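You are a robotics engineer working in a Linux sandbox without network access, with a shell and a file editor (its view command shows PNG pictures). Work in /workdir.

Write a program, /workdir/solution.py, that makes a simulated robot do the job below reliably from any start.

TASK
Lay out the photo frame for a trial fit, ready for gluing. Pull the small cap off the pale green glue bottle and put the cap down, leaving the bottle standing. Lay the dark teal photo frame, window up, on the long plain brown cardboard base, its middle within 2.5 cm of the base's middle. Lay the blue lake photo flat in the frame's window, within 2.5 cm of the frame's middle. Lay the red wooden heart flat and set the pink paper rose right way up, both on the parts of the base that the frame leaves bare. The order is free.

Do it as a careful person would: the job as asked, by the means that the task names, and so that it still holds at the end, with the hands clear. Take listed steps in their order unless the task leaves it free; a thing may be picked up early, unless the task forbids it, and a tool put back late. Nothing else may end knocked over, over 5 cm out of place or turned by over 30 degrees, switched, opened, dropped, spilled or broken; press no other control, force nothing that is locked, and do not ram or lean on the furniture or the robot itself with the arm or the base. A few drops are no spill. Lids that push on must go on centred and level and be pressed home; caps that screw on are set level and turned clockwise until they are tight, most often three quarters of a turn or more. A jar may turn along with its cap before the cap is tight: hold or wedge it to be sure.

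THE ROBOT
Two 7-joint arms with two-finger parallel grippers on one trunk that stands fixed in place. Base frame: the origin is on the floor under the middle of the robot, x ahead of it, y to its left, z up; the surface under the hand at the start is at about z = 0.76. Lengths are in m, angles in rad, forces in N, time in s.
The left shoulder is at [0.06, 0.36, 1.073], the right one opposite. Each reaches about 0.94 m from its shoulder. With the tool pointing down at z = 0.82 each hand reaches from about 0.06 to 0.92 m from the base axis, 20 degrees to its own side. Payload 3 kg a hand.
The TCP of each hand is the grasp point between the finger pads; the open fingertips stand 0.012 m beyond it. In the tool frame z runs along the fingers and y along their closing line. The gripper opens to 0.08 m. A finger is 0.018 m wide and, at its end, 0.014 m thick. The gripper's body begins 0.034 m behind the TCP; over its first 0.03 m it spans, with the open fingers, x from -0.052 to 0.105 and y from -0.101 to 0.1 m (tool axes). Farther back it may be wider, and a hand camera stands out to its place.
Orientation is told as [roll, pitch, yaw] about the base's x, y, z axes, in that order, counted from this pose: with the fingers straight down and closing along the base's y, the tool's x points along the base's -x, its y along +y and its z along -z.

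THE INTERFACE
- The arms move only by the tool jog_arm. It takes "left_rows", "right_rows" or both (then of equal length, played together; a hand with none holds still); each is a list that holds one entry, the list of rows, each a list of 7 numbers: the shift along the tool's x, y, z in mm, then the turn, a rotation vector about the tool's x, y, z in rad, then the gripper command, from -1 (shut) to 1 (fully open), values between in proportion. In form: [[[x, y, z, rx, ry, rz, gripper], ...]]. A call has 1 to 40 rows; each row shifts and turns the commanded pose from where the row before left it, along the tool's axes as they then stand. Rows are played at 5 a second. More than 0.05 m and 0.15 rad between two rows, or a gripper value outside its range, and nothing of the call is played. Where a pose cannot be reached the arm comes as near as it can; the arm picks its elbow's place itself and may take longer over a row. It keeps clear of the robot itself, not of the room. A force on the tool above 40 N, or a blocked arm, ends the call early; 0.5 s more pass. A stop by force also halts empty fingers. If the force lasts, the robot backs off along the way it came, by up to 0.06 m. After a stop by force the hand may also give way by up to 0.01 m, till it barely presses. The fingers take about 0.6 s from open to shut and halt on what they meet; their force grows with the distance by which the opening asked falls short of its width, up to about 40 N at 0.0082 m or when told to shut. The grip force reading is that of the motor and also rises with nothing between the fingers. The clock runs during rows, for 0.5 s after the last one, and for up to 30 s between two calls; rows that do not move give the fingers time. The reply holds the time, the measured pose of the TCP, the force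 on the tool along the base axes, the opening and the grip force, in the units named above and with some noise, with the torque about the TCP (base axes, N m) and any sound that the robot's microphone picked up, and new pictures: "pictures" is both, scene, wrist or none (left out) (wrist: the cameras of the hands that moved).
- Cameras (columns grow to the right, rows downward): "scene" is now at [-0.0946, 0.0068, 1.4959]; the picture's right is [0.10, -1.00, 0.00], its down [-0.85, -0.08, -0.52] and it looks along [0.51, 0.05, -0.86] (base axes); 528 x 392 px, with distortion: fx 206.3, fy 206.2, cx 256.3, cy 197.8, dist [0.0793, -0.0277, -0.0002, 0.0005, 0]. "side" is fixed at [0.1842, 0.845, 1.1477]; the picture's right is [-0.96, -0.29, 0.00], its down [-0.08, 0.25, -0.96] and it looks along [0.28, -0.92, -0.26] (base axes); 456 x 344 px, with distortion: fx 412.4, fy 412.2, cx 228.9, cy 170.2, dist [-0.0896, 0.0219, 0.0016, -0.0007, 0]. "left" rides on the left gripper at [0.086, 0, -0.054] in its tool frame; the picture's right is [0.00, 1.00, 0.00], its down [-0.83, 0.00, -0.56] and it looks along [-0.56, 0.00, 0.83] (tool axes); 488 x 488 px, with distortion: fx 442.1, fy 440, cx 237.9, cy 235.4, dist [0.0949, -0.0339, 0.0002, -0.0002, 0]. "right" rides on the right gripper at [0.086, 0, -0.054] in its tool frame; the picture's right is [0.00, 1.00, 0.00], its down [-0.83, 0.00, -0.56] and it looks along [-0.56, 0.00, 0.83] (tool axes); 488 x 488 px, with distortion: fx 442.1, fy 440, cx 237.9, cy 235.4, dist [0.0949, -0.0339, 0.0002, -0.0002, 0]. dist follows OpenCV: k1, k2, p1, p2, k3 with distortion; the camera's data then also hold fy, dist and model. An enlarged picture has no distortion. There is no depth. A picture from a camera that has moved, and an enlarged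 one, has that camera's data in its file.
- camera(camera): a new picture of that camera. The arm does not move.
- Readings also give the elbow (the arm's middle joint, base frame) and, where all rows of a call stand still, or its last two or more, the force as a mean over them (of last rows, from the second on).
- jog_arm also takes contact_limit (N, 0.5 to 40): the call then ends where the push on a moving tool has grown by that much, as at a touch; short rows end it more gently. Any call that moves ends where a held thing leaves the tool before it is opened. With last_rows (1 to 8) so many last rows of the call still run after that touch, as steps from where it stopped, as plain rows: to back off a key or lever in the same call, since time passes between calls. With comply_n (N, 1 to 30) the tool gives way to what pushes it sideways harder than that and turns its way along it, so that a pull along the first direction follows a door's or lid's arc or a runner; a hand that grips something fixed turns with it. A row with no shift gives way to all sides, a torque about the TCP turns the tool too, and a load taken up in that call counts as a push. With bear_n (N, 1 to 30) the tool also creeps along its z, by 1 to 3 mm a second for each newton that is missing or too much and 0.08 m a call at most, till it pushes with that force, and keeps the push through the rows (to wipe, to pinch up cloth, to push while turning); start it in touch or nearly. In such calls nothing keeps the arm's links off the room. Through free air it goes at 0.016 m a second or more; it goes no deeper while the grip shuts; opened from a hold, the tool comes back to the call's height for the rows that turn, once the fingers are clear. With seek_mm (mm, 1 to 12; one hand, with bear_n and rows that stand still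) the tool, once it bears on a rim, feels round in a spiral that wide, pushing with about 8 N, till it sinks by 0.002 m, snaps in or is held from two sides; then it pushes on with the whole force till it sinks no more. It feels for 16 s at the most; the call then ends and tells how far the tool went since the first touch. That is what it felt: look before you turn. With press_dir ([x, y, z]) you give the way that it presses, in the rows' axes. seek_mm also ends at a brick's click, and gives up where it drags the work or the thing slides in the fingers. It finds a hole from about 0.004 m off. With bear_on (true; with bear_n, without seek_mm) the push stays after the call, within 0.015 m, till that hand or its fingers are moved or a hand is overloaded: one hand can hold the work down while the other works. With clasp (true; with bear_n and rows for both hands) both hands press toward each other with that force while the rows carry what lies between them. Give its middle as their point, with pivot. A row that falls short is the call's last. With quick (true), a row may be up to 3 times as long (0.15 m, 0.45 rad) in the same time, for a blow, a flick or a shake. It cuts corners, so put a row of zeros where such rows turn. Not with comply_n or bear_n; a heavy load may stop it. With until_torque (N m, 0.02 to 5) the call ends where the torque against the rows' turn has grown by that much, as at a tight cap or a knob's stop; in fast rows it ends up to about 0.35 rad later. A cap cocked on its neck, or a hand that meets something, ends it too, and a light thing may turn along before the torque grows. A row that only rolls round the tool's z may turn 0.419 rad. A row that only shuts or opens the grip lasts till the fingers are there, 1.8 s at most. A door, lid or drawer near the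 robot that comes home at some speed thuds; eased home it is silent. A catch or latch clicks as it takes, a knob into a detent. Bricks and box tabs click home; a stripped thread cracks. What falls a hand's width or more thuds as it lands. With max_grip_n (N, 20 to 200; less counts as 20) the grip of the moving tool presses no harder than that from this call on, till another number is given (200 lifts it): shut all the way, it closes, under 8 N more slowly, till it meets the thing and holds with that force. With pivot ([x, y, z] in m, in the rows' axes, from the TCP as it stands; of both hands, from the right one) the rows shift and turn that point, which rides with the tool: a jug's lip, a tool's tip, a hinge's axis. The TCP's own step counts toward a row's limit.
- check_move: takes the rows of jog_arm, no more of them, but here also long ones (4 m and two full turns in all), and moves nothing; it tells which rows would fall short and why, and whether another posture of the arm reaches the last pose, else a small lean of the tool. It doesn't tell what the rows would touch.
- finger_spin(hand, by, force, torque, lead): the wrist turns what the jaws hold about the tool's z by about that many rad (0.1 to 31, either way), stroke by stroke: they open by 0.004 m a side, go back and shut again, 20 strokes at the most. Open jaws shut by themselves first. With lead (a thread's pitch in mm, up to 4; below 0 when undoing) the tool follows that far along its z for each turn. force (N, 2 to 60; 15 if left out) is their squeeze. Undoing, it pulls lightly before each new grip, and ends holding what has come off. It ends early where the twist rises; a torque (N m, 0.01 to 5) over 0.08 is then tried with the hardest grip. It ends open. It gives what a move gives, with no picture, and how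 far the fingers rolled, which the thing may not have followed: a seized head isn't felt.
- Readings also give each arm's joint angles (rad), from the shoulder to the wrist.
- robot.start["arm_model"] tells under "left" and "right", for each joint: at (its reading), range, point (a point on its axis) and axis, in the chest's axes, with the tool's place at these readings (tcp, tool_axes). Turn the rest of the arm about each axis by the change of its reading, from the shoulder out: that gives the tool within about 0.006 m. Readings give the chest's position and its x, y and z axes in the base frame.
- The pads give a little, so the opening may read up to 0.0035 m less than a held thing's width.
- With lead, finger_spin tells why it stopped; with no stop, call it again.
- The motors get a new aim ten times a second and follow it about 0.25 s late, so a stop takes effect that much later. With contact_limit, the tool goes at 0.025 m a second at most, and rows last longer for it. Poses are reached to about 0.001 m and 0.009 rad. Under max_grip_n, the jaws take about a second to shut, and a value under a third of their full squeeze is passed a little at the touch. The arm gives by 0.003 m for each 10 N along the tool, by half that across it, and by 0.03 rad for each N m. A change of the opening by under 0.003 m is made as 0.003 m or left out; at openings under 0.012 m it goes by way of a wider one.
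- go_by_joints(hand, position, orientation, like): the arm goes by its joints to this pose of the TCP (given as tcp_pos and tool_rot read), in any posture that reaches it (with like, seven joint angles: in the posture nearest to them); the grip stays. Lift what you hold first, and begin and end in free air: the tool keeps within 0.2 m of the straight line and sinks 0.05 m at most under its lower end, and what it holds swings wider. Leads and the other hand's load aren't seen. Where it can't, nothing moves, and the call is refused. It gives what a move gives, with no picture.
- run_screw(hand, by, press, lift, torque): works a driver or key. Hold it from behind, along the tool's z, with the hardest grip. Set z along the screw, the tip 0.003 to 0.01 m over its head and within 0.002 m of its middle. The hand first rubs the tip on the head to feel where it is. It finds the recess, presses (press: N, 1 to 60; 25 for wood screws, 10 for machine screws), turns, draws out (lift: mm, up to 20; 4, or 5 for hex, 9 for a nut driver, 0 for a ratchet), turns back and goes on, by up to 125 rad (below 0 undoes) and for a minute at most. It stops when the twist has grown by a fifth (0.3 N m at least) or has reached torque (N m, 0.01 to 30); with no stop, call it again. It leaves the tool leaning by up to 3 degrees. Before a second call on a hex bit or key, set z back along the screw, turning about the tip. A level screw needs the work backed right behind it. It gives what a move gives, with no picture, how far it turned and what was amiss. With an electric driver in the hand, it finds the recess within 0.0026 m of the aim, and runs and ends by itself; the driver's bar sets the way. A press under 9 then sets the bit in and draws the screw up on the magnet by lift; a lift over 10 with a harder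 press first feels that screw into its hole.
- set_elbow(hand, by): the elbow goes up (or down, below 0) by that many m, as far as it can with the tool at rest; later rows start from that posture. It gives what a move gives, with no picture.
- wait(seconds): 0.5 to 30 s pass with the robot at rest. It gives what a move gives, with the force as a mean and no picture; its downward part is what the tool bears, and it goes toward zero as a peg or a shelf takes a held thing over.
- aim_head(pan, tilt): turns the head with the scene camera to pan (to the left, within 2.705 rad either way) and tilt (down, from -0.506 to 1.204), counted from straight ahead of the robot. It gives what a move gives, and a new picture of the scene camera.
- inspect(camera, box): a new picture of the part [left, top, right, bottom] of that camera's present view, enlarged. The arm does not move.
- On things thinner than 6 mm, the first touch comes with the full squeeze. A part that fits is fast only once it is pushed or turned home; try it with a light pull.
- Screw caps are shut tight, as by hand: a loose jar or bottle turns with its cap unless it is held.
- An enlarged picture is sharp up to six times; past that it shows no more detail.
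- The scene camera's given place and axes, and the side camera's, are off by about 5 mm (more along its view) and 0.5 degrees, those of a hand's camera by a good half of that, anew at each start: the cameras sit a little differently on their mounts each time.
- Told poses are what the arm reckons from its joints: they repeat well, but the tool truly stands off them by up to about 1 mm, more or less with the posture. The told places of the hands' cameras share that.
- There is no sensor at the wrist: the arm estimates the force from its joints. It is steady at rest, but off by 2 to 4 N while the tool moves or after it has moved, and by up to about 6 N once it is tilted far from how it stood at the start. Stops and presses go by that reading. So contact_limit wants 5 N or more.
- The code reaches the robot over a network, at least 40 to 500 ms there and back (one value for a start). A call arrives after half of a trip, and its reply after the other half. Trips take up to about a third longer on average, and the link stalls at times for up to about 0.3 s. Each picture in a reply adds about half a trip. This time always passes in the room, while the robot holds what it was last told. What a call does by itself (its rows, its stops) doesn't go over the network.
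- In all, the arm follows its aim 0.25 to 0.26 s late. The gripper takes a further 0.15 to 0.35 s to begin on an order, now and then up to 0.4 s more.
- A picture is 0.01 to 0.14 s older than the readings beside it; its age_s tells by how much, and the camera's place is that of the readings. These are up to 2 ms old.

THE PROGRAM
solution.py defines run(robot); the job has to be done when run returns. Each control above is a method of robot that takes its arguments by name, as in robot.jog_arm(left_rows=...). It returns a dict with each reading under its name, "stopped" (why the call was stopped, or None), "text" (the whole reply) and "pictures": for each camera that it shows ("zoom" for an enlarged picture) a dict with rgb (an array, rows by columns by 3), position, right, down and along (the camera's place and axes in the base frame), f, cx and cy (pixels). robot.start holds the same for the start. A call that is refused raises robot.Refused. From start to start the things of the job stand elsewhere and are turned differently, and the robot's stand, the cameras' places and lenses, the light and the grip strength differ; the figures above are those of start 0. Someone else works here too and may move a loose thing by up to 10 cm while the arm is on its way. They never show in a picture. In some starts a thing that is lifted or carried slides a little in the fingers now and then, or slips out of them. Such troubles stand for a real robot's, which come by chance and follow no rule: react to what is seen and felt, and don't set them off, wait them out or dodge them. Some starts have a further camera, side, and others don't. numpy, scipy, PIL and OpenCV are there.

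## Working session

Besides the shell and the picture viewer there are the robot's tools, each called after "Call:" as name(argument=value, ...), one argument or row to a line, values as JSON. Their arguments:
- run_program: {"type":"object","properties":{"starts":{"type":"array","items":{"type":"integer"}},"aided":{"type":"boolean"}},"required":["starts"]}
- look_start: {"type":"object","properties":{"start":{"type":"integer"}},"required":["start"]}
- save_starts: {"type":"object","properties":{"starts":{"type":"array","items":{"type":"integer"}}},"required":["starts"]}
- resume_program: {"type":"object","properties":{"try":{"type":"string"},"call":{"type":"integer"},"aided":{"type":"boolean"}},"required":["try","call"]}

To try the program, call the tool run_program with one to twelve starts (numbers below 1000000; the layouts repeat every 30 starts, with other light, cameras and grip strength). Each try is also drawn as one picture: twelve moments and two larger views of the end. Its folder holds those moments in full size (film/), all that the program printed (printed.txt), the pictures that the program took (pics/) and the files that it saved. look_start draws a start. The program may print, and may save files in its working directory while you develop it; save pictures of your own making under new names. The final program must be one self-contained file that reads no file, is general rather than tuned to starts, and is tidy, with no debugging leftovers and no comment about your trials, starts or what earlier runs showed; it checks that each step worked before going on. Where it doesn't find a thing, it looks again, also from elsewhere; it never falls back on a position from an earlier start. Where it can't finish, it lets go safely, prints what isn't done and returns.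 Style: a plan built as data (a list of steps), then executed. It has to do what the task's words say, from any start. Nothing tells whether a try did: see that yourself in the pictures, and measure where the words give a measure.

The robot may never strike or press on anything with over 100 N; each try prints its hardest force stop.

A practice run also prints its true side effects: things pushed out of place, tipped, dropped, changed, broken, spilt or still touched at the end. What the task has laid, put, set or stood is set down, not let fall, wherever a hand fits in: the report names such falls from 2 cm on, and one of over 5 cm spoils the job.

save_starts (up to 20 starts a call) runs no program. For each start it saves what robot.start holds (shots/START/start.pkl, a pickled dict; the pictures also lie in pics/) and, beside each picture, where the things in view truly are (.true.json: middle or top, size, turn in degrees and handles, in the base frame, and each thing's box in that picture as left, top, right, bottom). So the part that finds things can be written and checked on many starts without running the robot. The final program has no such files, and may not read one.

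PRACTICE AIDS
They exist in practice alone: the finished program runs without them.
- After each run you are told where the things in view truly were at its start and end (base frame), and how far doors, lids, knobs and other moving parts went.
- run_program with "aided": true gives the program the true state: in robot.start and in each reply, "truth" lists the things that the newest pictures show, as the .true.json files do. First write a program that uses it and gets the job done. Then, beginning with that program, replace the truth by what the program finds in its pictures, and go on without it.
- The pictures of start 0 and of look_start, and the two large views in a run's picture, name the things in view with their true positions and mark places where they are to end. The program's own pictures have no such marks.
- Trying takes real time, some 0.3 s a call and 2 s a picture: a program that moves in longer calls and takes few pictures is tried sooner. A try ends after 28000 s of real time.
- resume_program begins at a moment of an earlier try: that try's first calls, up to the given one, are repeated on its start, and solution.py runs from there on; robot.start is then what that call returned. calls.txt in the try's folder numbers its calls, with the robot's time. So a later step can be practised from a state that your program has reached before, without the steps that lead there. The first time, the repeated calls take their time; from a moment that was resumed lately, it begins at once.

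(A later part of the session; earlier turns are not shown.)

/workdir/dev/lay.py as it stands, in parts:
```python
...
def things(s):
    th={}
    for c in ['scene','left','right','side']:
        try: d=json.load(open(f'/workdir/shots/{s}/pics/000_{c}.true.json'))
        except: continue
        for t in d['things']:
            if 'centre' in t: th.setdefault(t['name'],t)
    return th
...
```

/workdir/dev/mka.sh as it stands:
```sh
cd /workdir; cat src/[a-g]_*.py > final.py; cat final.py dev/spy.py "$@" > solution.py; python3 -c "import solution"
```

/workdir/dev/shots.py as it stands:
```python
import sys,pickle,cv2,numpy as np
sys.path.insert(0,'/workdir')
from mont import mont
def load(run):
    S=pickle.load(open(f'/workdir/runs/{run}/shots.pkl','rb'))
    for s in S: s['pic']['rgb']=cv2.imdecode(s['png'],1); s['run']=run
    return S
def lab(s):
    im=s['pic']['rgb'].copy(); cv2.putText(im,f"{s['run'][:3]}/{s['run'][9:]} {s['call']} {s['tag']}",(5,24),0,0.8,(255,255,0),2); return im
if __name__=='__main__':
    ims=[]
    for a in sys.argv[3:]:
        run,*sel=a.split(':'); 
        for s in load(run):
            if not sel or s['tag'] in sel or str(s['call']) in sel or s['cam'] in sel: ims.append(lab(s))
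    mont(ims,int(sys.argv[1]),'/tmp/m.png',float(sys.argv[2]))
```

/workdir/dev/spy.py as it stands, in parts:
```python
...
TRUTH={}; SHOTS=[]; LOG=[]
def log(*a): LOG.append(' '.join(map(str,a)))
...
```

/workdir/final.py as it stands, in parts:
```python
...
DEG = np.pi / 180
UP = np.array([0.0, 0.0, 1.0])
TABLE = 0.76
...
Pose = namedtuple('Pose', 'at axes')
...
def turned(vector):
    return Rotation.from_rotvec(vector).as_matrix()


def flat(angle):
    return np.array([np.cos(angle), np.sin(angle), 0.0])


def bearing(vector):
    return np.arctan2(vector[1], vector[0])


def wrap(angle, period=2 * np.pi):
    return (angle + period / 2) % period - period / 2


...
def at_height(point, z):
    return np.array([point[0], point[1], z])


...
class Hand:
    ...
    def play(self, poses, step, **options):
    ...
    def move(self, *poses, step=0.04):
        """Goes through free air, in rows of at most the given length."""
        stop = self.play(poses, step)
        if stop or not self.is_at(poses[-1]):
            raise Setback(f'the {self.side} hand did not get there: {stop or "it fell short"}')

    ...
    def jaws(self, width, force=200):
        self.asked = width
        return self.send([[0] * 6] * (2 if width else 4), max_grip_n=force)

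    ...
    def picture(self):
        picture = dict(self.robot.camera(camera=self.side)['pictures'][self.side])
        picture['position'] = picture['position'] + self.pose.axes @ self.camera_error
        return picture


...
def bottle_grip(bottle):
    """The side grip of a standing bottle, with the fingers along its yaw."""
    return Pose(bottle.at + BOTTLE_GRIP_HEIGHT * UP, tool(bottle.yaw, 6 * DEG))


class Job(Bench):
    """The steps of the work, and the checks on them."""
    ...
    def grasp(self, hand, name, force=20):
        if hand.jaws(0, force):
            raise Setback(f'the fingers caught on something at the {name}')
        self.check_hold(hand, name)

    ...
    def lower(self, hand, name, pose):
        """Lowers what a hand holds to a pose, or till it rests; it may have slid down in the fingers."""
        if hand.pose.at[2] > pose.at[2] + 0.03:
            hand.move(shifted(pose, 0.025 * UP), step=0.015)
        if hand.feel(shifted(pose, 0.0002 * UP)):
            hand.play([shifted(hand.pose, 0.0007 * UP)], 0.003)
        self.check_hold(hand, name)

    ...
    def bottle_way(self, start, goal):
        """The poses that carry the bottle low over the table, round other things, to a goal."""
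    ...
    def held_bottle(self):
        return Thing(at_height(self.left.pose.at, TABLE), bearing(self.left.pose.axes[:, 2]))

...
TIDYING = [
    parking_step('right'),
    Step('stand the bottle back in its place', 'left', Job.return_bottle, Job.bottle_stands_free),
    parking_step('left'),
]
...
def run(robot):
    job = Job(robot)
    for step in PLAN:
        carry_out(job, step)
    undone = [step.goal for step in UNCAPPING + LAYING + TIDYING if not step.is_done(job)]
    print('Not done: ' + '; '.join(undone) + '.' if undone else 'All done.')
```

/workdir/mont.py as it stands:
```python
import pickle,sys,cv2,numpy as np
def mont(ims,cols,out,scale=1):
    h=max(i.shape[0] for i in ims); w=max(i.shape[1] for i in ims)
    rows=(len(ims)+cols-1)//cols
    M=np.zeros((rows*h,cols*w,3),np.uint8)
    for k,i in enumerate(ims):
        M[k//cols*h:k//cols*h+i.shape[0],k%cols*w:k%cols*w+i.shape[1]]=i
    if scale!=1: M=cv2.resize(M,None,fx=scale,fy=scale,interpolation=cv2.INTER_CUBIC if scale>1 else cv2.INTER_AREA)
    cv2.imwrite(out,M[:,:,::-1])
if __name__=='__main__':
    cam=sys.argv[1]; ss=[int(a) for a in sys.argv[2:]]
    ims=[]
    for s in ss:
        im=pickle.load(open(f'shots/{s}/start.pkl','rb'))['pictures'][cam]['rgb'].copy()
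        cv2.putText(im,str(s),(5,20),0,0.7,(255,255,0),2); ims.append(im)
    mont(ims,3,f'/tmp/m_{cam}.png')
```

```bash
cd /workdir; cat > dev/exp_bottle.py <<'E'

# ======== development only: watches the bottle in the hand
def watch(job,tag):
    job.robot.tag=tag; job.left.picture(); p=job.left.pose
    b,c=(np.array(TRUTH[n]['centre']) for n in('glue bottle','glue bottle cap'))
    F=np.column_stack([flat(bearing(p.axes[:,2])),flat(bearing(p.axes[:,2])+np.pi/2),UP]); ax=(c-b)@F
    log('W',job.robot.n,tag,'t',job.left.reading['t'],'hand',np.round(p.at,3),'rel',np.round(1000*(b-p.at)@F),'tilt fwd',round(np.arctan2(ax[0],ax[2])/DEG),'side',round(np.arctan2(ax[1],ax[2])/DEG),'foot',TRUTH['glue bottle'].get('foot_top_z'),'F',job.left.reading['left_contact_force'],job.left.opening)
def carry(job,goal):
    start=job.held_bottle(); a,b,c,end=job.bottle_way(start,goal); hand=job.left
    watch(job,'grip'); hand.move(a,step=0.012); watch(job,'lift')
    for p,q in((a,b),(b,c)):
        n=int(1+np.linalg.norm(q.at-p.at)/0.05); turn=Rotation.from_matrix(p.axes.T@q.axes).as_rotvec()
        for k in range(1,n+1):
            hand.play([Pose(p.at+k/n*(q.at-p.at),p.axes@turned(k/n*turn))],0.012); watch(job,'go')
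    job.lower(hand,'bottle',end); watch(job,'down')
    job.things['bottle']=job.held_bottle(); job.bottle_turn+=wrap(job.things['bottle'].yaw-start.yaw)
    hand.jaws(0.05); watch(job,'loose'); hand.move(bottle_grip(job.held_bottle()._replace(at=at_height(TRUTH['glue bottle']['centre'],TABLE))),step=0.005); job.grasp(hand,'bottle')
Job.carry_bottle=carry
PLAN=[PLAN[0],PLAN[2],TIDYING[1],PLAN[2],TIDYING[1]]
E
sh dev/mka.sh dev/exp_bottle.py
```

```text
(no output)
```

Call:
run_program(
  starts=[5,10],
  aided=true,
)

```text
start 5: the program ran to its end; ended at 118 s after 116 calls; force stops 0; side effects: none; picture: runs/021_start5/film.png
truly, at the start (base frame, m): glue bottle middle [0.687, 0.16, 0.824], turned 105.0 degrees; photo frame middle [0.513, -0.051, 0.765], turned -90.0 degrees; cardboard base top [0.71, -0.234, 0.77], turned -75.0 degrees; lake photo middle [0.8, -0.06, 0.761], its own corners [[0.748, -0.034, 0.76], [0.756, -0.098, 0.76], [0.852, -0.086, 0.76], [0.844, -0.022, 0.76]], 100% lying open; wooden heart middle [0.831, -0.379, 0.762], turned -63.0 degrees; cardboard base middle [0.708, -0.234, 0.765], turned -71.0 degrees; rolled paper rose middle [0.538, -0.293, 0.766], turned 153.0 degrees; glue bottle cap middle [0.687, 0.16, 0.88], turned 105.0 degrees; cardboard dress cut-out middle [0.855, 0.235, 0.762], turned -85.0 degrees
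truly, at the end (base frame, m): glue bottle middle [0.685, 0.163, 0.824], turned 106.0 degrees; photo frame middle [0.513, -0.051, 0.765], turned -90.0 degrees; cardboard base top [0.71, -0.234, 0.77], turned -75.0 degrees; lake photo middle [0.8, -0.06, 0.761], its own corners [[0.748, -0.034, 0.76], [0.756, -0.098, 0.76], [0.852, -0.086, 0.76], [0.844, -0.022, 0.76]], 100% lying open; wooden heart middle [0.831, -0.379, 0.762], turned -63.0 degrees; cardboard base middle [0.708, -0.234, 0.765], turned -71.0 degrees; rolled paper rose middle [0.538, -0.293, 0.766], turned 153.0 degrees; glue bottle cap middle [0.685, 0.163, 0.88], turned 106.0 degrees; cardboard dress cut-out middle [0.855, 0.235, 0.762], turned -85.0 degrees; cardboard strut middle [0.9, 0.31, 0.762], turned -102.0 degrees; poppies photo middle [0.775, 0.46, 0.762], its own corners [[0.732, 0.499, 0.76], [0.722, 0.436, 0.76], [0.818, 0.421, 0.76], [0.828, 0.484, 0.76]], 100% lying open; marked backing board middle [0.91, 0.435, 0.762], turned -4.0 degrees; glue brush middle [1.016, 0.343, 0.765], turned -86.0 degrees; teal cover paper middle [0.84, 0.59, 0.76], its own corners [[0.716, 0.652, 0.762], [0.71, 0.542, 0.762], [0.964, 0.528, 0.762], [0.97, 0.638, 0.762]], 100% lying open
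Not done: pull the cap off and put it down; lay the frame on the base; lay the photo in the window; lay the heart on the base; set the rose on the base; take the left hand clear.

start 10: the program ran to its end; ended at 130 s after 124 calls; force stops 0; side effects: none; picture: runs/021_start10/film.png
truly, at the start (base frame, m): glue bottle middle [0.75, 0.106, 0.824], turned 121.0 degrees; photo frame middle [0.431, -0.006, 0.765], turned -90.0 degrees; cardboard base top [0.63, -0.26, 0.77], turned -4.0 degrees; lake photo middle [0.75, -0.11, 0.761], its own corners [[0.698, -0.084, 0.76], [0.706, -0.148, 0.76], [0.802, -0.136, 0.76], [0.794, -0.073, 0.76]], 100% lying open; wooden heart middle [0.743, -0.282, 0.762], turned 86.0 degrees; cardboard base middle [0.629, -0.262, 0.765], turned 0.0 degrees; rolled paper rose middle [0.581, -0.418, 0.766], turned 37.0 degrees; glue bottle cap middle [0.75, 0.106, 0.88], turned 121.0 degrees; cardboard dress cut-out middle [0.805, 0.185, 0.762], turned -85.0 degrees; poppies photo middle [0.725, 0.41, 0.762], its own corners [[0.682, 0.449, 0.76], [0.672, 0.386, 0.76], [0.768, 0.371, 0.76], [0.778, 0.434, 0.76]], 100% lying open; cardboard strut middle [0.85, 0.26, 0.762], turned -102.0 degrees
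truly, at the end (base frame, m): glue bottle middle [0.754, 0.105, 0.824], turned 121.0 degrees; photo frame middle [0.431, -0.006, 0.765], turned -90.0 degrees; cardboard base top [0.63, -0.26, 0.77], turned -4.0 degrees; lake photo middle [0.75, -0.11, 0.761], its own corners [[0.698, -0.084, 0.76], [0.706, -0.148, 0.76], [0.802, -0.136, 0.76], [0.794, -0.073, 0.76]], 100% lying open; wooden heart middle [0.743, -0.282, 0.762], turned 86.0 degrees; cardboard base middle [0.629, -0.262, 0.765], turned 0.0 degrees; rolled paper rose middle [0.581, -0.418, 0.766], turned 37.0 degrees; glue bottle cap middle [0.754, 0.105, 0.88], turned 121.0 degrees; cardboard dress cut-out middle [0.805, 0.185, 0.762], turned -85.0 degrees; cardboard strut middle [0.85, 0.26, 0.762], turned -102.0 degrees; poppies photo middle [0.725, 0.41, 0.762], its own corners [[0.682, 0.449, 0.76], [0.672, 0.386, 0.76], [0.768, 0.371, 0.76], [0.778, 0.434, 0.76]], 100% lying open; marked backing board middle [0.86, 0.385, 0.762], turned -4.0 degrees; glue brush middle [0.966, 0.293, 0.765], turned -86.0 degrees; paint brush middle [1.004, 0.323, 0.765], turned -93.0 degrees; glue pot lid middle [1.065, 0.15, 0.807], turned -90.0 degrees; glue pot middle [1.065, 0.15, 0.785], turned -90.0 degrees
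Not done: pull the cap off and put it down; lay the frame on the base; lay the photo in the window; lay the heart on the base; set the rose on the base; take the left hand clear.
```

```bash
cd /workdir; for s in 5 10; do echo == $s; grep -E '^(W|PRINT)' runs/021_start$s/log.txt | sed 's/  */ /g' | cut -c1-150; done
```

```text
== 5
W 16 grip t 23.1 hand [0.684 0.162 0.829] rel [ 3. 1. -5.] tilt fwd 0 side 0 foot [0.76, 0.888] F [0.1, -0.3, 1.2] 0.0377
W 18 lift t 24.3 hand [0.684 0.162 0.842] rel [ 3. -0. -5.] tilt fwd 0 side 0 foot [0.773, 0.901] F [-0.5, -1.3, 0.1] 0.0377
W 20 go t 26.1 hand [0.654 0.185 0.842] rel [ 3. 0. -5.] tilt fwd 1 side -1 foot [0.773, 0.901] F [0.4, -2.0, 0.4] 0.0377
W 22 go t 27.6 hand [0.623 0.208 0.843] rel [ 3. -0. -6.] tilt fwd 0 side 0 foot [0.773, 0.902] F [0.3, -1.5, 1.1] 0.0377
W 24 go t 29.2 hand [0.593 0.231 0.842] rel [ 3. -0. -5.] tilt fwd 0 side 0 foot [0.773, 0.901] F [0.2, -1.3, 0.8] 0.0377
W 26 go t 30.8 hand [0.561 0.254 0.842] rel [ 3. -0. -5.] tilt fwd 0 side 0 foot [0.773, 0.901] F [0.3, -1.1, 1.3] 0.0377
W 28 go t 32.4 hand [0.531 0.277 0.842] rel [ 4. 0. -5.] tilt fwd 0 side 0 foot [0.773, 0.901] F [-0.3, -1.0, 0.5] 0.0377
W 30 go t 34.0 hand [0.5 0.3 0.842] rel [ 4. -0. -5.] tilt fwd 0 side 0 foot [0.773, 0.901] F [0.8, -1.9, 0.6] 0.0377
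W 32 down t 37.0 hand [0.5 0.3 0.829] rel [ 3. 0. -5.] tilt fwd 0 side 0 foot [0.76, 0.888] F [0.3, -1.7, 3.4] 0.0377
W 34 loose t 38.8 hand [0.5 0.3 0.829] rel [ 4. 0. -5.] tilt fwd 0 side 0 foot [0.76, 0.888] F [0.2, -1.5, 2.9] 0.0497
W 37 grip t 41.7 hand [0.501 0.296 0.829] rel [ 1. 0. -5.] tilt fwd 0 side 0 foot [0.76, 0.888] F [0.1, -1.1, 3.3] 0.0377
W 39 lift t 42.9 hand [0.501 0.296 0.842] rel [ 0. 0. -5.] tilt fwd -1 side 0 foot [0.773, 0.901] F [0.0, -1.9, 0.6] 0.0377
W 41 go t 44.5 hand [0.531 0.274 0.842] rel [-0. 0. -5.] tilt fwd -1 side 0 foot [0.773, 0.901] F [0.0, -1.9, 1.0] 0.0377
W 43 go t 46.1 hand [0.563 0.252 0.842] rel [-0. 0. -5.] tilt fwd 0 side -1 foot [0.773, 0.901] F [0.2, -1.7, 0.8] 0.0377
W 45 go t 47.7 hand [0.592 0.229 0.842] rel [ 0. -0. -5.] tilt fwd -1 side 0 foot [0.773, 0.901] F [-0.9, -1.8, 0.6] 0.0377
W 47 go t 49.2 hand [0.624 0.206 0.842] rel [ 0. -0. -5.] tilt fwd -1 side 0 foot [0.773, 0.902] F [0.5, -1.9, 2.0] 0.0377
W 49 go t 50.8 hand [0.654 0.185 0.842] rel [-0. -0. -5.] tilt fwd 0 side 0 foot [0.773, 0.901] F [-0.9, -0.6, 0.2] 0.0377
W 51 go t 52.4 hand [0.685 0.162 0.842] rel [-0. 0. -6.] tilt fwd 0 side 0 foot [0.772, 0.901] F [-0.1, -0.6, 1.2] 0.0377
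W 53 down t 55.4 hand [0.685 0.163 0.83 ] rel [-0. -0. -5.] tilt fwd 0 side 0 foot [0.761, 0.889] F [-0.6, -1.1, 2.5] 0.0377
W 55 loose t 56.8 hand [0.685 0.163 0.83 ] rel [ 0. -1. -6.] tilt fwd 0 side 0 foot [0.76, 0.888] F [-0.7, -1.2, 3.5] 0.0497
W 69 grip t 75.2 hand [0.683 0.164 0.829] rel [ 3. -0. -5.] tilt fwd 0 side 0 foot [0.76, 0.888] F [-0.4, -1.7, 2.1] 0.0378
W 71 lift t 76.4 hand [0.684 0.165 0.843] rel [ 2. -0. -6.] tilt fwd 1 side 0 foot [0.773, 0.902] F [-0.1, -1.4, -0.2] 0.0378
W 73 go t 78.0 hand [0.653 0.186 0.841] rel [ 3. 0. -5.] tilt fwd 0 side 0 foot [0.772, 0.901] F [-0.1, -2.4, 0.5] 0.0378
W 75 go t 79.7 hand [0.622 0.209 0.842] rel [ 1. 0. -18.] tilt fwd 0 side -1 foot [0.76, 0.889] F [-0.1, -1.0, 1.8] 0.0382
W 77 go t 81.2 hand [0.592 0.232 0.842] rel [ 1. 0. -18.] tilt fwd 1 side -1 foot [0.76, 0.889] F [-0.2, -2.4, 1.4] 0.0376
W 79 go t 82.8 hand [0.562 0.256 0.842] rel [ 2. -0. -18.] tilt fwd 0 side 0 foot [0.76, 0.889] F [0.2, -2.2, 2.0] 0.0376
W 81 go t 84.4 hand [0.531 0.277 0.842] rel [ 2. -0. -18.] tilt fwd 0 side 0 foot [0.76, 0.889] F [0.4, -2.3, 1.9] 0.0376
W 83 go t 86.0 hand [0.5 0.3 0.842] rel [ 1. 1. -18.] tilt fwd 0 side -1 foot [0.76, 0.888] F [0.5, -2.0, 2.0] 0.0376
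W 88 down t 90.8 hand [0.501 0.3 0.842] rel [ 1. 0. -18.] tilt fwd 0 side -1 foot [0.761, 0.889] F [-0.7, -1.5, 0.4] 0.0376
W 90 loose t 92.2 hand [0.501 0.3 0.843] rel [ 1. 1. -19.] tilt fwd 0 side 0 foot [0.76, 0.888] F [-0.8, -1.5, 1.4] 0.0496
W 93 grip t 95.6 hand [0.502 0.299 0.829] rel [ 0. 0. -5.] tilt fwd 0 side 0 foot [0.76, 0.888] F [-0.2, -1.7, 1.9] 0.0377
W 95 lift t 96.8 hand [0.502 0.299 0.842] rel [ 0. -0. -5.] tilt fwd 0 side 0 foot [0.773, 0.902] F [0.9, -2.1, 0.2] 0.0377
W 97 go t 98.4 hand [0.532 0.276 0.842] rel [-0. 0. -5.] tilt fwd 0 side -1 foot [0.773, 0.901] F [-0.5, -1.6, 0.4] 0.0377
W 99 go t 100.0 hand [0.563 0.254 0.842] rel [ 0. -0. -5.] tilt fwd 1 side 0 foot [0.773, 0.901] F [-1.1, -1.8, 0.7] 0.0377
W 101 go t 101.5 hand [0.594 0.23 0.842] rel [-0. -0. -5.] tilt fwd 1 side 0 foot [0.773, 0.902] F [-0.9, -2.8, 1.4] 0.0377
W 103 go t 103.1 hand [0.625 0.208 0.842] rel [-0. -0. -4.] tilt fwd 0 side 1 foot [0.774, 0.902] F [-0.5, -1.1, 0.4] 0.0377
W 105 go t 104.7 hand [0.653 0.184 0.842] rel [ 0. -1. -5.] tilt fwd 1 side 1 foot [0.773, 0.902] F [0.1, -2.2, 0.8] 0.0377
W 107 go t 106.3 hand [0.686 0.162 0.843] rel [-0. -1. -5.] tilt fwd 1 side 1 foot [0.774, 0.902] F [-1.9, -1.1, 1.0] 0.0377
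W 109 down t 109.5 hand [0.686 0.162 0.829] rel [-1. -0. -5.] tilt fwd 1 side 0 foot [0.76, 0.889] F [-0.5, -0.7, 0.5] 0.0377
W 111 loose t 111.1 hand [0.686 0.162 0.829] rel [-1. -0. -5.] tilt fwd 0 side 0 foot [0.76, 0.888] F [-0.5, -0.8, 1.4] 0.0497
PRINT Not done: pull the cap off and put it down; lay the frame on the base; lay the photo in the window; lay the heart on the base; set the rose on t
== 10
W 16 grip t 22.5 hand [0.753 0.105 0.829] rel [-3. -0. -5.] tilt fwd 0 side 1 foot [0.76, 0.889] F [-3.4, 1.1, -2.8] 0.038
W 18 lift t 23.7 hand [0.753 0.106 0.841] rel [-2. -0. -5.] tilt fwd 0 side 1 foot [0.772, 0.901] F [-3.9, 0.8, -3.8] 0.038
W 20 go t 25.3 hand [0.717 0.129 0.843] rel [-2. -0. -5.] tilt fwd 0 side 1 foot [0.773, 0.902] F [-1.7, 1.6, -3.9] 0.038
W 22 go t 26.9 hand [0.68 0.153 0.841] rel [-3. 0. -5.] tilt fwd 0 side 1 foot [0.772, 0.901] F [-2.7, 0.3, -3.0] 0.038
W 24 go t 28.5 hand [0.644 0.178 0.843] rel [-3. -0. -5.] tilt fwd 0 side 1 foot [0.773, 0.902] F [-2.0, -0.2, -3.7] 0.038
W 26 go t 30.2 hand [0.606 0.203 0.842] rel [-2. 0. -5.] tilt fwd -1 side 0 foot [0.772, 0.901] F [-1.8, -0.4, -3.0] 0.038
W 28 go t 31.8 hand [0.57 0.236 0.842] rel [-2. 0. -5.] tilt fwd 0 side 1 foot [0.773, 0.902] F [-1.9, -1.0, -2.7] 0.038
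W 30 go t 33.4 hand [0.536 0.268 0.842] rel [-2. -0. -5.] tilt fwd -1 side 1 foot [0.773, 0.902] F [-1.2, -1.7, -3.1] 0.038
W 32 go t 35.0 hand [0.501 0.299 0.842] rel [-3. -0. -4.] tilt fwd 0 side 1 foot [0.773, 0.902] F [-1.0, -1.6, -2.8] 0.038
W 34 down t 38.3 hand [0.5 0.3 0.829] rel [-2. -0. -5.] tilt fwd 0 side 2 foot [0.76, 0.889] F [-0.4, -0.7, -2.6] 0.038
W 36 loose t 39.9 hand [0.5 0.3 0.829] rel [-2. -1. -5.] tilt fwd 0 side 0 foot [0.76, 0.888] F [-0.5, -0.6, -2.0] 0.0498
W 39 grip t 43.3 hand [0.499 0.302 0.829] rel [ 0. 0. -5.] tilt fwd 0 side 0 foot [0.76, 0.888] F [-0.7, -0.5, -2.1] 0.0376
W 41 lift t 44.5 hand [0.498 0.302 0.842] rel [ 0. 0. -5.] tilt fwd 0 side 1 foot [0.772, 0.901] F [-1.3, -1.2, -3.4] 0.0376
W 43 go t 46.1 hand [0.531 0.272 0.842] rel [ 0. 0. -5.] tilt fwd 0 side 1 foot [0.773, 0.901] F [-1.9, 0.2, -1.9] 0.0376
W 45 go t 47.8 hand [0.562 0.244 0.842] rel [ 1. -1. -5.] tilt fwd 0 side 1 foot [0.773, 0.901] F [-2.6, 0.6, -2.8] 0.0376
W 47 go t 49.4 hand [0.594 0.214 0.842] rel [ 0. -0. -5.] tilt fwd 0 side 1 foot [0.773, 0.901] F [-1.6, 0.5, -3.9] 0.0376
W 49 go t 51.0 hand [0.626 0.184 0.842] rel [ 1. 0. -5.] tilt fwd 0 side 1 foot [0.772, 0.901] F [-2.2, -0.5, -3.1] 0.0376
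W 51 go t 52.8 hand [0.668 0.158 0.842] rel [ 0. -0. -5.] tilt fwd 0 side 1 foot [0.773, 0.901] F [-2.8, 0.8, -3.7] 0.0376
W 53 go t 54.6 hand [0.711 0.131 0.842] rel [-0. -0. -5.] tilt fwd 1 side 1 foot [0.773, 0.901] F [-2.7, 1.3, -3.9] 0.0376
W 55 go t 56.5 hand [0.753 0.106 0.843] rel [ 0. -0. -5.] tilt fwd 1 side 1 foot [0.773, 0.902] F [-4.0, 0.6, -2.4] 0.0376
W 57 down t 59.7 hand [0.753 0.105 0.829] rel [ 1. 0. -5.] tilt fwd 0 side 0 foot [0.76, 0.889] F [-2.9, 0.8, -2.1] 0.0376
W 59 loose t 61.3 hand [0.754 0.105 0.83 ] rel [-0. -1. -6.] tilt fwd 0 side 0 foot [0.76, 0.888] F [-2.9, 0.8, -1.2] 0.0498
W 73 grip t 79.8 hand [0.755 0.105 0.829] rel [-2. -0. -5.] tilt fwd 1 side 1 foot [0.76, 0.888] F [-3.5, 1.5, -3.1] 0.0376
W 75 lift t 81.0 hand [0.755 0.104 0.842] rel [-1. -0. -6.] tilt fwd 1 side 1 foot [0.773, 0.902] F [-3.5, 0.1, -4.4] 0.0376
W 77 go t 82.8 hand [0.713 0.131 0.842] rel [-2. 1. -5.] tilt fwd 1 side 1 foot [0.772, 0.901] F [-2.8, 0.2, -2.5] 0.0376
W 79 go t 84.8 hand [0.67 0.157 0.842] rel [-1. 0. -6.] tilt fwd 0 side 1 foot [0.772, 0.901] F [-1.7, 0.5, -3.5] 0.0376
W 81 go t 86.6 hand [0.628 0.183 0.842] rel [-1. 0. -6.] tilt fwd 0 side 0 foot [0.772, 0.901] F [-3.4, -1.0, -2.6] 0.0376
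W 83 go t 88.2 hand [0.596 0.212 0.842] rel [-2. -1. -5.] tilt fwd 1 side 1 foot [0.773, 0.901] F [-2.0, -0.8, -3.0] 0.0376
W 85 go t 89.8 hand [0.563 0.242 0.842] rel [-1. -0. -6.] tilt fwd 1 side 1 foot [0.773, 0.901] F [-1.7, -1.1, -2.7] 0.0376
W 87 go t 91.4 hand [0.532 0.27 0.842] rel [-1. -0. -6.] tilt fwd 0 side 1 foot [0.772, 0.901] F [-1.7, -0.8, -3.2] 0.0376
W 89 go t 93.0 hand [0.5 0.3 0.842] rel [ -2. 0. -10.] tilt fwd 1 side 0 foot [0.768, 0.896] F [-0.5, -1.5, -1.7] 0.0376
W 94 down t 100.0 hand [0.5 0.3 0.834] rel [-1. -0. -9.] tilt fwd 0 side 1 foot [0.761, 0.889] F [-1.4, -0.6, -1.0] 0.0376
W 96 loose t 101.6 hand [0.5 0.3 0.834] rel [ -2. -0. -10.] tilt fwd 0 side 0 foot [0.76, 0.888] F [-1.5, -0.6, 0.1] 0.0498
W 99 grip t 104.9 hand [0.501 0.302 0.829] rel [ 0. -1. -5.] tilt fwd 0 side 1 foot [0.76, 0.888] F [-0.4, -0.5, -0.8] 0.0376
W 101 lift t 106.1 hand [0.5 0.302 0.842] rel [ 0. -0. -5.] tilt fwd 0 side 1 foot [0.773, 0.901] F [-0.3, -1.2, -2.4] 0.0376
W 103 go t 107.7 hand [0.532 0.272 0.841] rel [ 1. 0. -4.] tilt fwd 0 side 0 foot [0.773, 0.901] F [-2.6, -0.9, -2.0] 0.0376
W 105 go t 109.3 hand [0.564 0.244 0.842] rel [ 0. -0. -5.] tilt fwd 0 side 0 foot [0.773, 0.902] F [-2.2, -1.0, -2.2] 0.0376
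W 107 go t 110.9 hand [0.596 0.214 0.843] rel [ 1. 0. -5.] tilt fwd 0 side -1 foot [0.774, 0.902] F [-0.7, 0.2, -2.7] 0.0376
W 109 go t 112.6 hand [0.626 0.183 0.842] rel [ 0. -1. -5.] tilt fwd 0 side 1 foot [0.773, 0.901] F [-3.0, 0.2, -3.8] 0.0376
W 111 go t 114.4 hand [0.669 0.158 0.842] rel [ 1. -0. -4.] tilt fwd 0 side 0 foot [0.773, 0.902] F [-3.3, 0.4, -2.8] 0.0376
W 113 go t 116.2 hand [0.712 0.131 0.842] rel [ 1. -0. -4.] tilt fwd 0 side 0 foot [0.774, 0.902] F [-3.7, -0.2, -4.6] 0.0376
W 115 go t 118.0 hand [0.752 0.105 0.842] rel [ 1. 0. -5.] tilt fwd 0 side 0 foot [0.774, 0.902] F [-4.0, -0.4, -2.4] 0.0376
W 117 down t 121.2 hand [0.754 0.106 0.829] rel [ 1. 0. -4.] tilt fwd 0 side 0 foot [0.761, 0.889] F [-2.8, -0.4, -3.2] 0.0376
W 119 loose t 122.9 hand [0.754 0.106 0.83 ] rel [ 1. -0. -6.] tilt fwd 0 side 0 foot [0.76, 0.888] F [-2.8, -0.4, -2.2] 0.0498
PRINT Not done: pull the cap off and put it down; lay the frame on the base; lay the photo in the window; lay the heart on the base; set the rose on t
```

```bash
cd /workdir/dev; python3 shots.py 4 0.8 021_start5:71:73:75:90 021_start10:16:87:89:96
```

```text
(no output)
```

View /tmp/m.png

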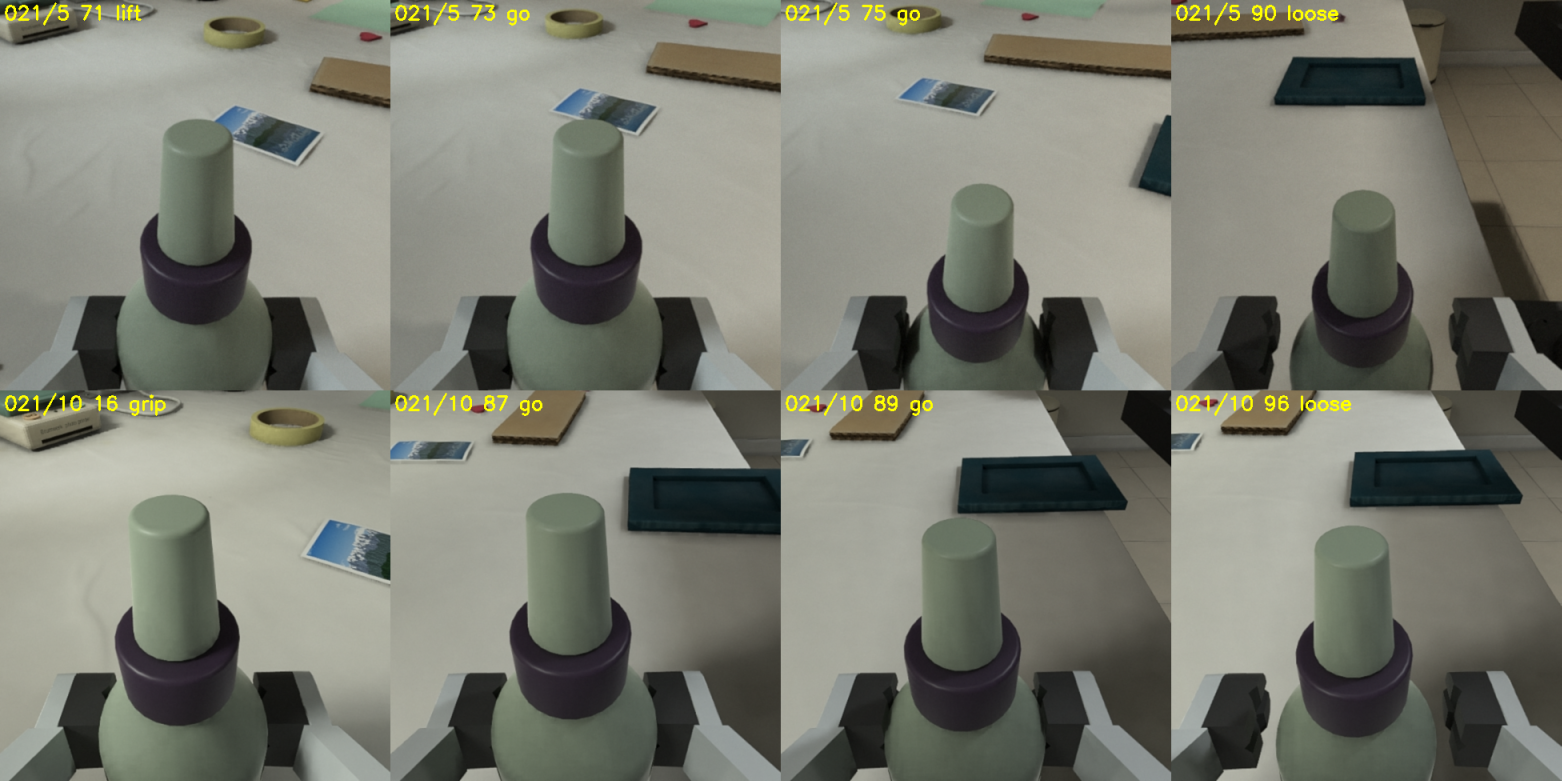

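```bash
cd /workdir; for s in 1 2 4; do echo == $s; sed -n '/CHAOS/,$p' runs/020_start$s/log.txt | grep -v '^  ' | grep -v window | cut -c1-120 | head -32; done; cd dev; python3 - <<'E'
import re,subprocess
args=[]
for k in (1,2,4):
    s=open(f'/workdir/runs/020_start{k}/log.txt').read(); s=s[s.index('CHAOS'):]
    c=sorted({int(x) for x in re.findall(r'see (\d+) ',s)})
    args.append(f'020_start{k}:'+':'.join(map(str,c[:5])))
subprocess.run(['python3','shots.py','5','0.62']+args)
E
```

```text
== 1
CHAOS ('photo', 0.7, [0, 0, 0])
 see 125 photo 0.20 NONE  corners [12, 23, 20, 10] top 23
 see 127 photo 0.20 NONE  corners [12, 23, 20, 10] top 23
 survey photo 0.15 NONE
 see 135 photo 0.07 NONE  corners [12, 23, 20, 10] top 23
 see 137 photo 0.22 NONE  corners [12, 23, 20, 10] top 23
 see 140 photo 0.23 NONE  corners [12, 23, 20, 10] top 23
 see 142 photo 0.10 NONE  corners [12, 23, 20, 10] top 23
 see 144 photo 0.11 NONE  corners [12, 23, 20, 10] top 23
 see 146 photo 0.19 NONE  corners [12, 23, 20, 10] top 23
 survey photo 0.15 NONE
 see 154 photo 0.00 NONE  corners [12, 23, 20, 10] top 23
 see 156 photo 0.22 NONE  corners [12, 23, 20, 10] top 23
 see 158 photo 0.21 NONE  corners [12, 23, 20, 10] top 23
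 see 161 photo 0.07 NONE  corners [12, 23, 20, 10] top 23
 see 163 photo 0.11 NONE  corners [12, 23, 20, 10] top 23
 see 165 photo 0.22 NONE  corners [12, 23, 20, 10] top 23
 survey photo 0.15 NONE
 see 173 photo 0.00 NONE  corners [12, 23, 20, 10] top 23
 see 175 photo 0.22 NONE  corners [12, 23, 20, 10] top 23
 see 178 photo 0.23 NONE  corners [12, 23, 20, 10] top 23
 see 180 photo 0.09 NONE  corners [12, 23, 20, 10] top 23
 see 182 photo 0.10 NONE  corners [12, 23, 20, 10] top 23
 see 184 photo 0.21 NONE  corners [12, 23, 20, 10] top 23
 survey photo 0.15 NONE
 see 192 photo 0.07 NONE  corners [12, 23, 20, 10] top 23
 see 194 photo 0.24 NONE  corners [12, 23, 20, 10] top 23
 see 196 photo 0.22 NONE  corners [12, 23, 20, 10] top 23
 see 198 photo 0.11 NONE  corners [12, 23, 20, 10] top 23
 see 200 photo 0.09 NONE  corners [12, 23, 20, 10] top 23
 see 202 photo 0.21 NONE  corners [12, 23, 20, 10] top 23
 survey photo 0.15 NONE
== 2
CHAOS ('photo', 1, [0, 0.05, 0])
 see 80 frame 0.70 [ 0.6448 -0.1941  0.77  ] 5.6 err [-0.2  0.9  0. ] -0.4 
 see 80 photo 0.74 [ 0.6475 -0.144   0.78  ] 2.5 err [1.5 0.5 2. ] 0.2  corners [18, 21, 21, 19] top 23
 see 82 frame 0.70 [ 0.645  -0.1938  0.77  ] 5.6 err [-0.   1.2  0. ] -0.4 
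 see 82 photo 0.77 [ 0.6477 -0.1439  0.78  ] 2.5 err [1.7 0.6 2. ] 0.2  corners [18, 21, 21, 19] top 23
 see 90 frame 0.68 [ 0.6532 -0.2303  0.77  ] 12.7 err [0.2 0.7 0. ] -0.3 
 see 90 photo 0.78 [ 0.6441 -0.1907  0.78  ] -1.5 err [2.1 0.3 2. ] -0.3  corners [21, 20, 18, 21] top 23
 see 92 frame 0.67 [ 0.653  -0.2304  0.77  ] 12.4 err [0.  0.6 0. ] -0.6 
 see 92 photo 0.74 [ 0.6441 -0.1907  0.78  ] -1.5 err [2.1 0.3 2. ] -0.3  corners [21, 20, 18, 21] top 23
STEP lay the heart on the base 92
 see 94 frame 0.67 [ 0.6532 -0.2309  0.77  ] 12.5 err [0.2 0.1 0. ] -0.5 
 see 94 base 0.62 [ 0.6476 -0.1958  0.76  ] 97.4 err [ 3.6 -1.8  0. ] 0.4 
 see 96 heart 0.90 [ 0.8198 -0.2457  0.76  ] 318.0 err [ 2.8 -1.7  0. ] -1.0 
 see 108 frame 0.67 [ 0.6535 -0.2306  0.77  ] 12.5 err [0.5 0.4 0. ] -0.5 
 see 108 base 0.57 [ 0.6478 -0.1955  0.76  ] 97.3 err [ 3.8 -1.5  0. ] 0.3 
 see 108 heart 0.88 [ 0.6368 -0.1092  0.77  ] 21.0 err [4.8 1.8 0. ] 1.0 
STEP set the rose on the base 108
 see 110 frame 0.67 [ 0.6535 -0.2307  0.77  ] 12.5 err [0.5 0.3 0. ] -0.5 
 see 110 base 0.58 [ 0.6477 -0.1957  0.76  ] 97.3 err [ 3.7 -1.7  0. ] 0.3 
 see 110 heart 0.88 [ 0.6369 -0.1097  0.77  ] 21.0 err [4.9 1.3 0. ] 1.0 
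 see 112 rose 0.81 [ 0.5503 -0.3976  0.76  ] 0.0 err [ 1.3 -0.6  0. ] 0.0 
 see 127 frame 0.64 [ 0.6535 -0.2301  0.77  ] 12.3 err [0.5 0.9 0. ] -0.7 
 see 127 base 0.53 [ 0.6451 -0.194   0.76  ] 97.3 err [1.1 0.  0. ] 0.3 
 see 127 heart 0.91 [ 0.6354 -0.1075  0.77  ] 21.0 err [3.4 3.5 0. ] 1.0 
 see 127 rose 0.80 [ 0.6613 -0.2802  0.78  ] 0.0 err [ 2.3 -0.2 -1. ] 0.0 
STEP lay the frame on the base 127
 see 129 frame 0.64 [ 0.6534 -0.2299  0.77  ] 12.4 err [0.4 1.1 0. ] -0.6 
 see 129 base 0.53 [ 0.6448 -0.1935  0.76  ] 97.3 err [0.8 0.5 0. ] 0.3 
 see 129 heart 0.92 [ 0.6352 -0.107   0.77  ] 21.0 err [3.2 4.  0. ] 1.0 
 see 129 rose 0.81 [ 0.6611 -0.2799  0.78  ] 0.0 err [ 2.1  0.1 -1. ] 0.0 
 see 131 frame 0.67 [ 0.6535 -0.2305  0.77  ] 12.6 err [0.5 0.5 0. ] -0.4 
 see 131 photo 0.74 [ 0.6444 -0.1904  0.78  ] -1.5 err [1.9 0.6 2. ] -0.3  corners [21, 20, 18, 21] top 23
== 4
CHAOS ('photo', 1, [0.07, 0, 0.01])
 see 83 frame 0.73 [ 0.6842 -0.1843  0.77  ] 31.4 err [ 0.2 -0.3  0. ] -0.6 
 see 83 photo 0.73 [ 0.7572 -0.1872  0.78  ] 24.1 err [ 1.2 -0.7  3. ] -0.3  corners [22, 20, 17, 19] top 23
 see 85 frame 0.74 [ 0.6844 -0.1842  0.77  ] 31.6 err [ 0.4 -0.2  0. ] -0.4 
 see 85 photo 0.79 [ 0.7572 -0.1868  0.78  ] 23.7 err [ 1.2 -0.3  3. ] -0.8  corners [22, 20, 17, 19] top 23
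 see 93 frame 0.78 [ 0.6167 -0.1858  0.76  ] 34.6 err [  6.7   3.2 -10. ] -0.4 
 see 93 photo 0.81 [ 0.6916 -0.1836  0.77  ] 32.9 err [ 8.6  1.9 -8. ] -0.3  corners [22, 20, 18, 19] top 23
 see 95 frame 0.83 [ 0.6166 -0.1883  0.76  ] 34.3 err [  6.6   0.7 -10. ] -0.7 
 see 95 photo 0.46 [ 0.6951 -0.1843  0.77  ] 32.9 err [12.1  1.2 -8. ] -0.3  corners [22, 20, 18, 19] top 23
STEP lay the heart on the base 95
 see 97 frame 0.84 [ 0.6146 -0.1906  0.76  ] 34.2 err [  4.6  -1.6 -10. ] -0.8 
 see 97 base 0.71 [ 0.6041 -0.1971  0.76  ] 123.4 err [ 1.1 -2.1  0. ] -0.6 
 see 99 frame 0.83 [ 0.6097 -0.1906  0.77  ] 34.1 err [-0.3 -1.6  0. ] -0.9 
 see 99 base 0.70 [ 0.6043 -0.1963  0.76  ] 123.3 err [ 1.3 -1.3  0. ] -0.7 
 see 101 heart 0.88 [ 0.8741 -0.2871  0.76  ] 87.0 err [2.1 0.9 0. ] 1.0 
 see 104 heart 0.88 [ 0.8709 -0.2862  0.76  ] 87.0 err [-1.1  1.8  0. ] 1.0 
PRINT Trying to lay the heart on the base: the fingers caught on something at the heart.
 see 115 heart 0.88 [ 0.88   -0.2881  0.76  ] 87.0 err [-1.   1.9  0. ] 0.0 
 see 127 frame 0.80 [ 0.6104 -0.1899  0.77  ] 34.2 err [ 0.4 -0.9  0. ] -0.8 
 see 127 base 0.66 [ 0.6046 -0.1967  0.76  ] 123.9 err [ 1.6 -1.7  0. ] -0.1 
 see 127 heart 0.89 [ 0.6533 -0.2667  0.77  ] 87.0 err [0.3 2.3 0. ] -2.0 
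STEP set the rose on the base 127
 see 129 rose 0.77 [ 0.5164 -0.3003  0.76  ] 0.0 err [-0.6 -1.3  0. ] 0.0 
 see 141 frame 0.79 [ 0.61   -0.1901  0.77  ] 34.4 err [-0.  -1.1  0. ] -0.6 
 see 141 base 0.61 [ 0.604 -0.197  0.76 ] 123.7 err [ 1. -2.  0.] -0.3 
 see 141 heart 0.87 [ 0.6529 -0.2671  0.77  ] 87.0 err [-0.1  1.9  0. ] -2.0 
 see 141 rose 0.85 [ 0.5565 -0.1251  0.77  ] 0.0 err [ 1.5 -2.1  0. ] 0.0 
 edge 0.3715 -> 0.3718
 see 145 frame 0.63 [ 0.6012 -0.19    0.77  ] 20.2 err [-8.8 -1.   0. ] -14.8 
 see 145 photo 0.70 [ 0.6831 -0.187   0.78  ] 33.1 err [ 0.1 -1.5  2. ] -0.1  corners [22, 20, 18, 19] top 23
 see 149 frame 0.70 [ 0.61   -0.1907  0.77  ] 34.2 err [-0.  -1.7  0. ] -0.8 
 see 149 photo 0.77 [ 0.6831 -0.1871  0.78  ] 33.1 err [ 0.1 -1.6  2. ] -0.1  corners [22, 20, 18, 19] top 23
```

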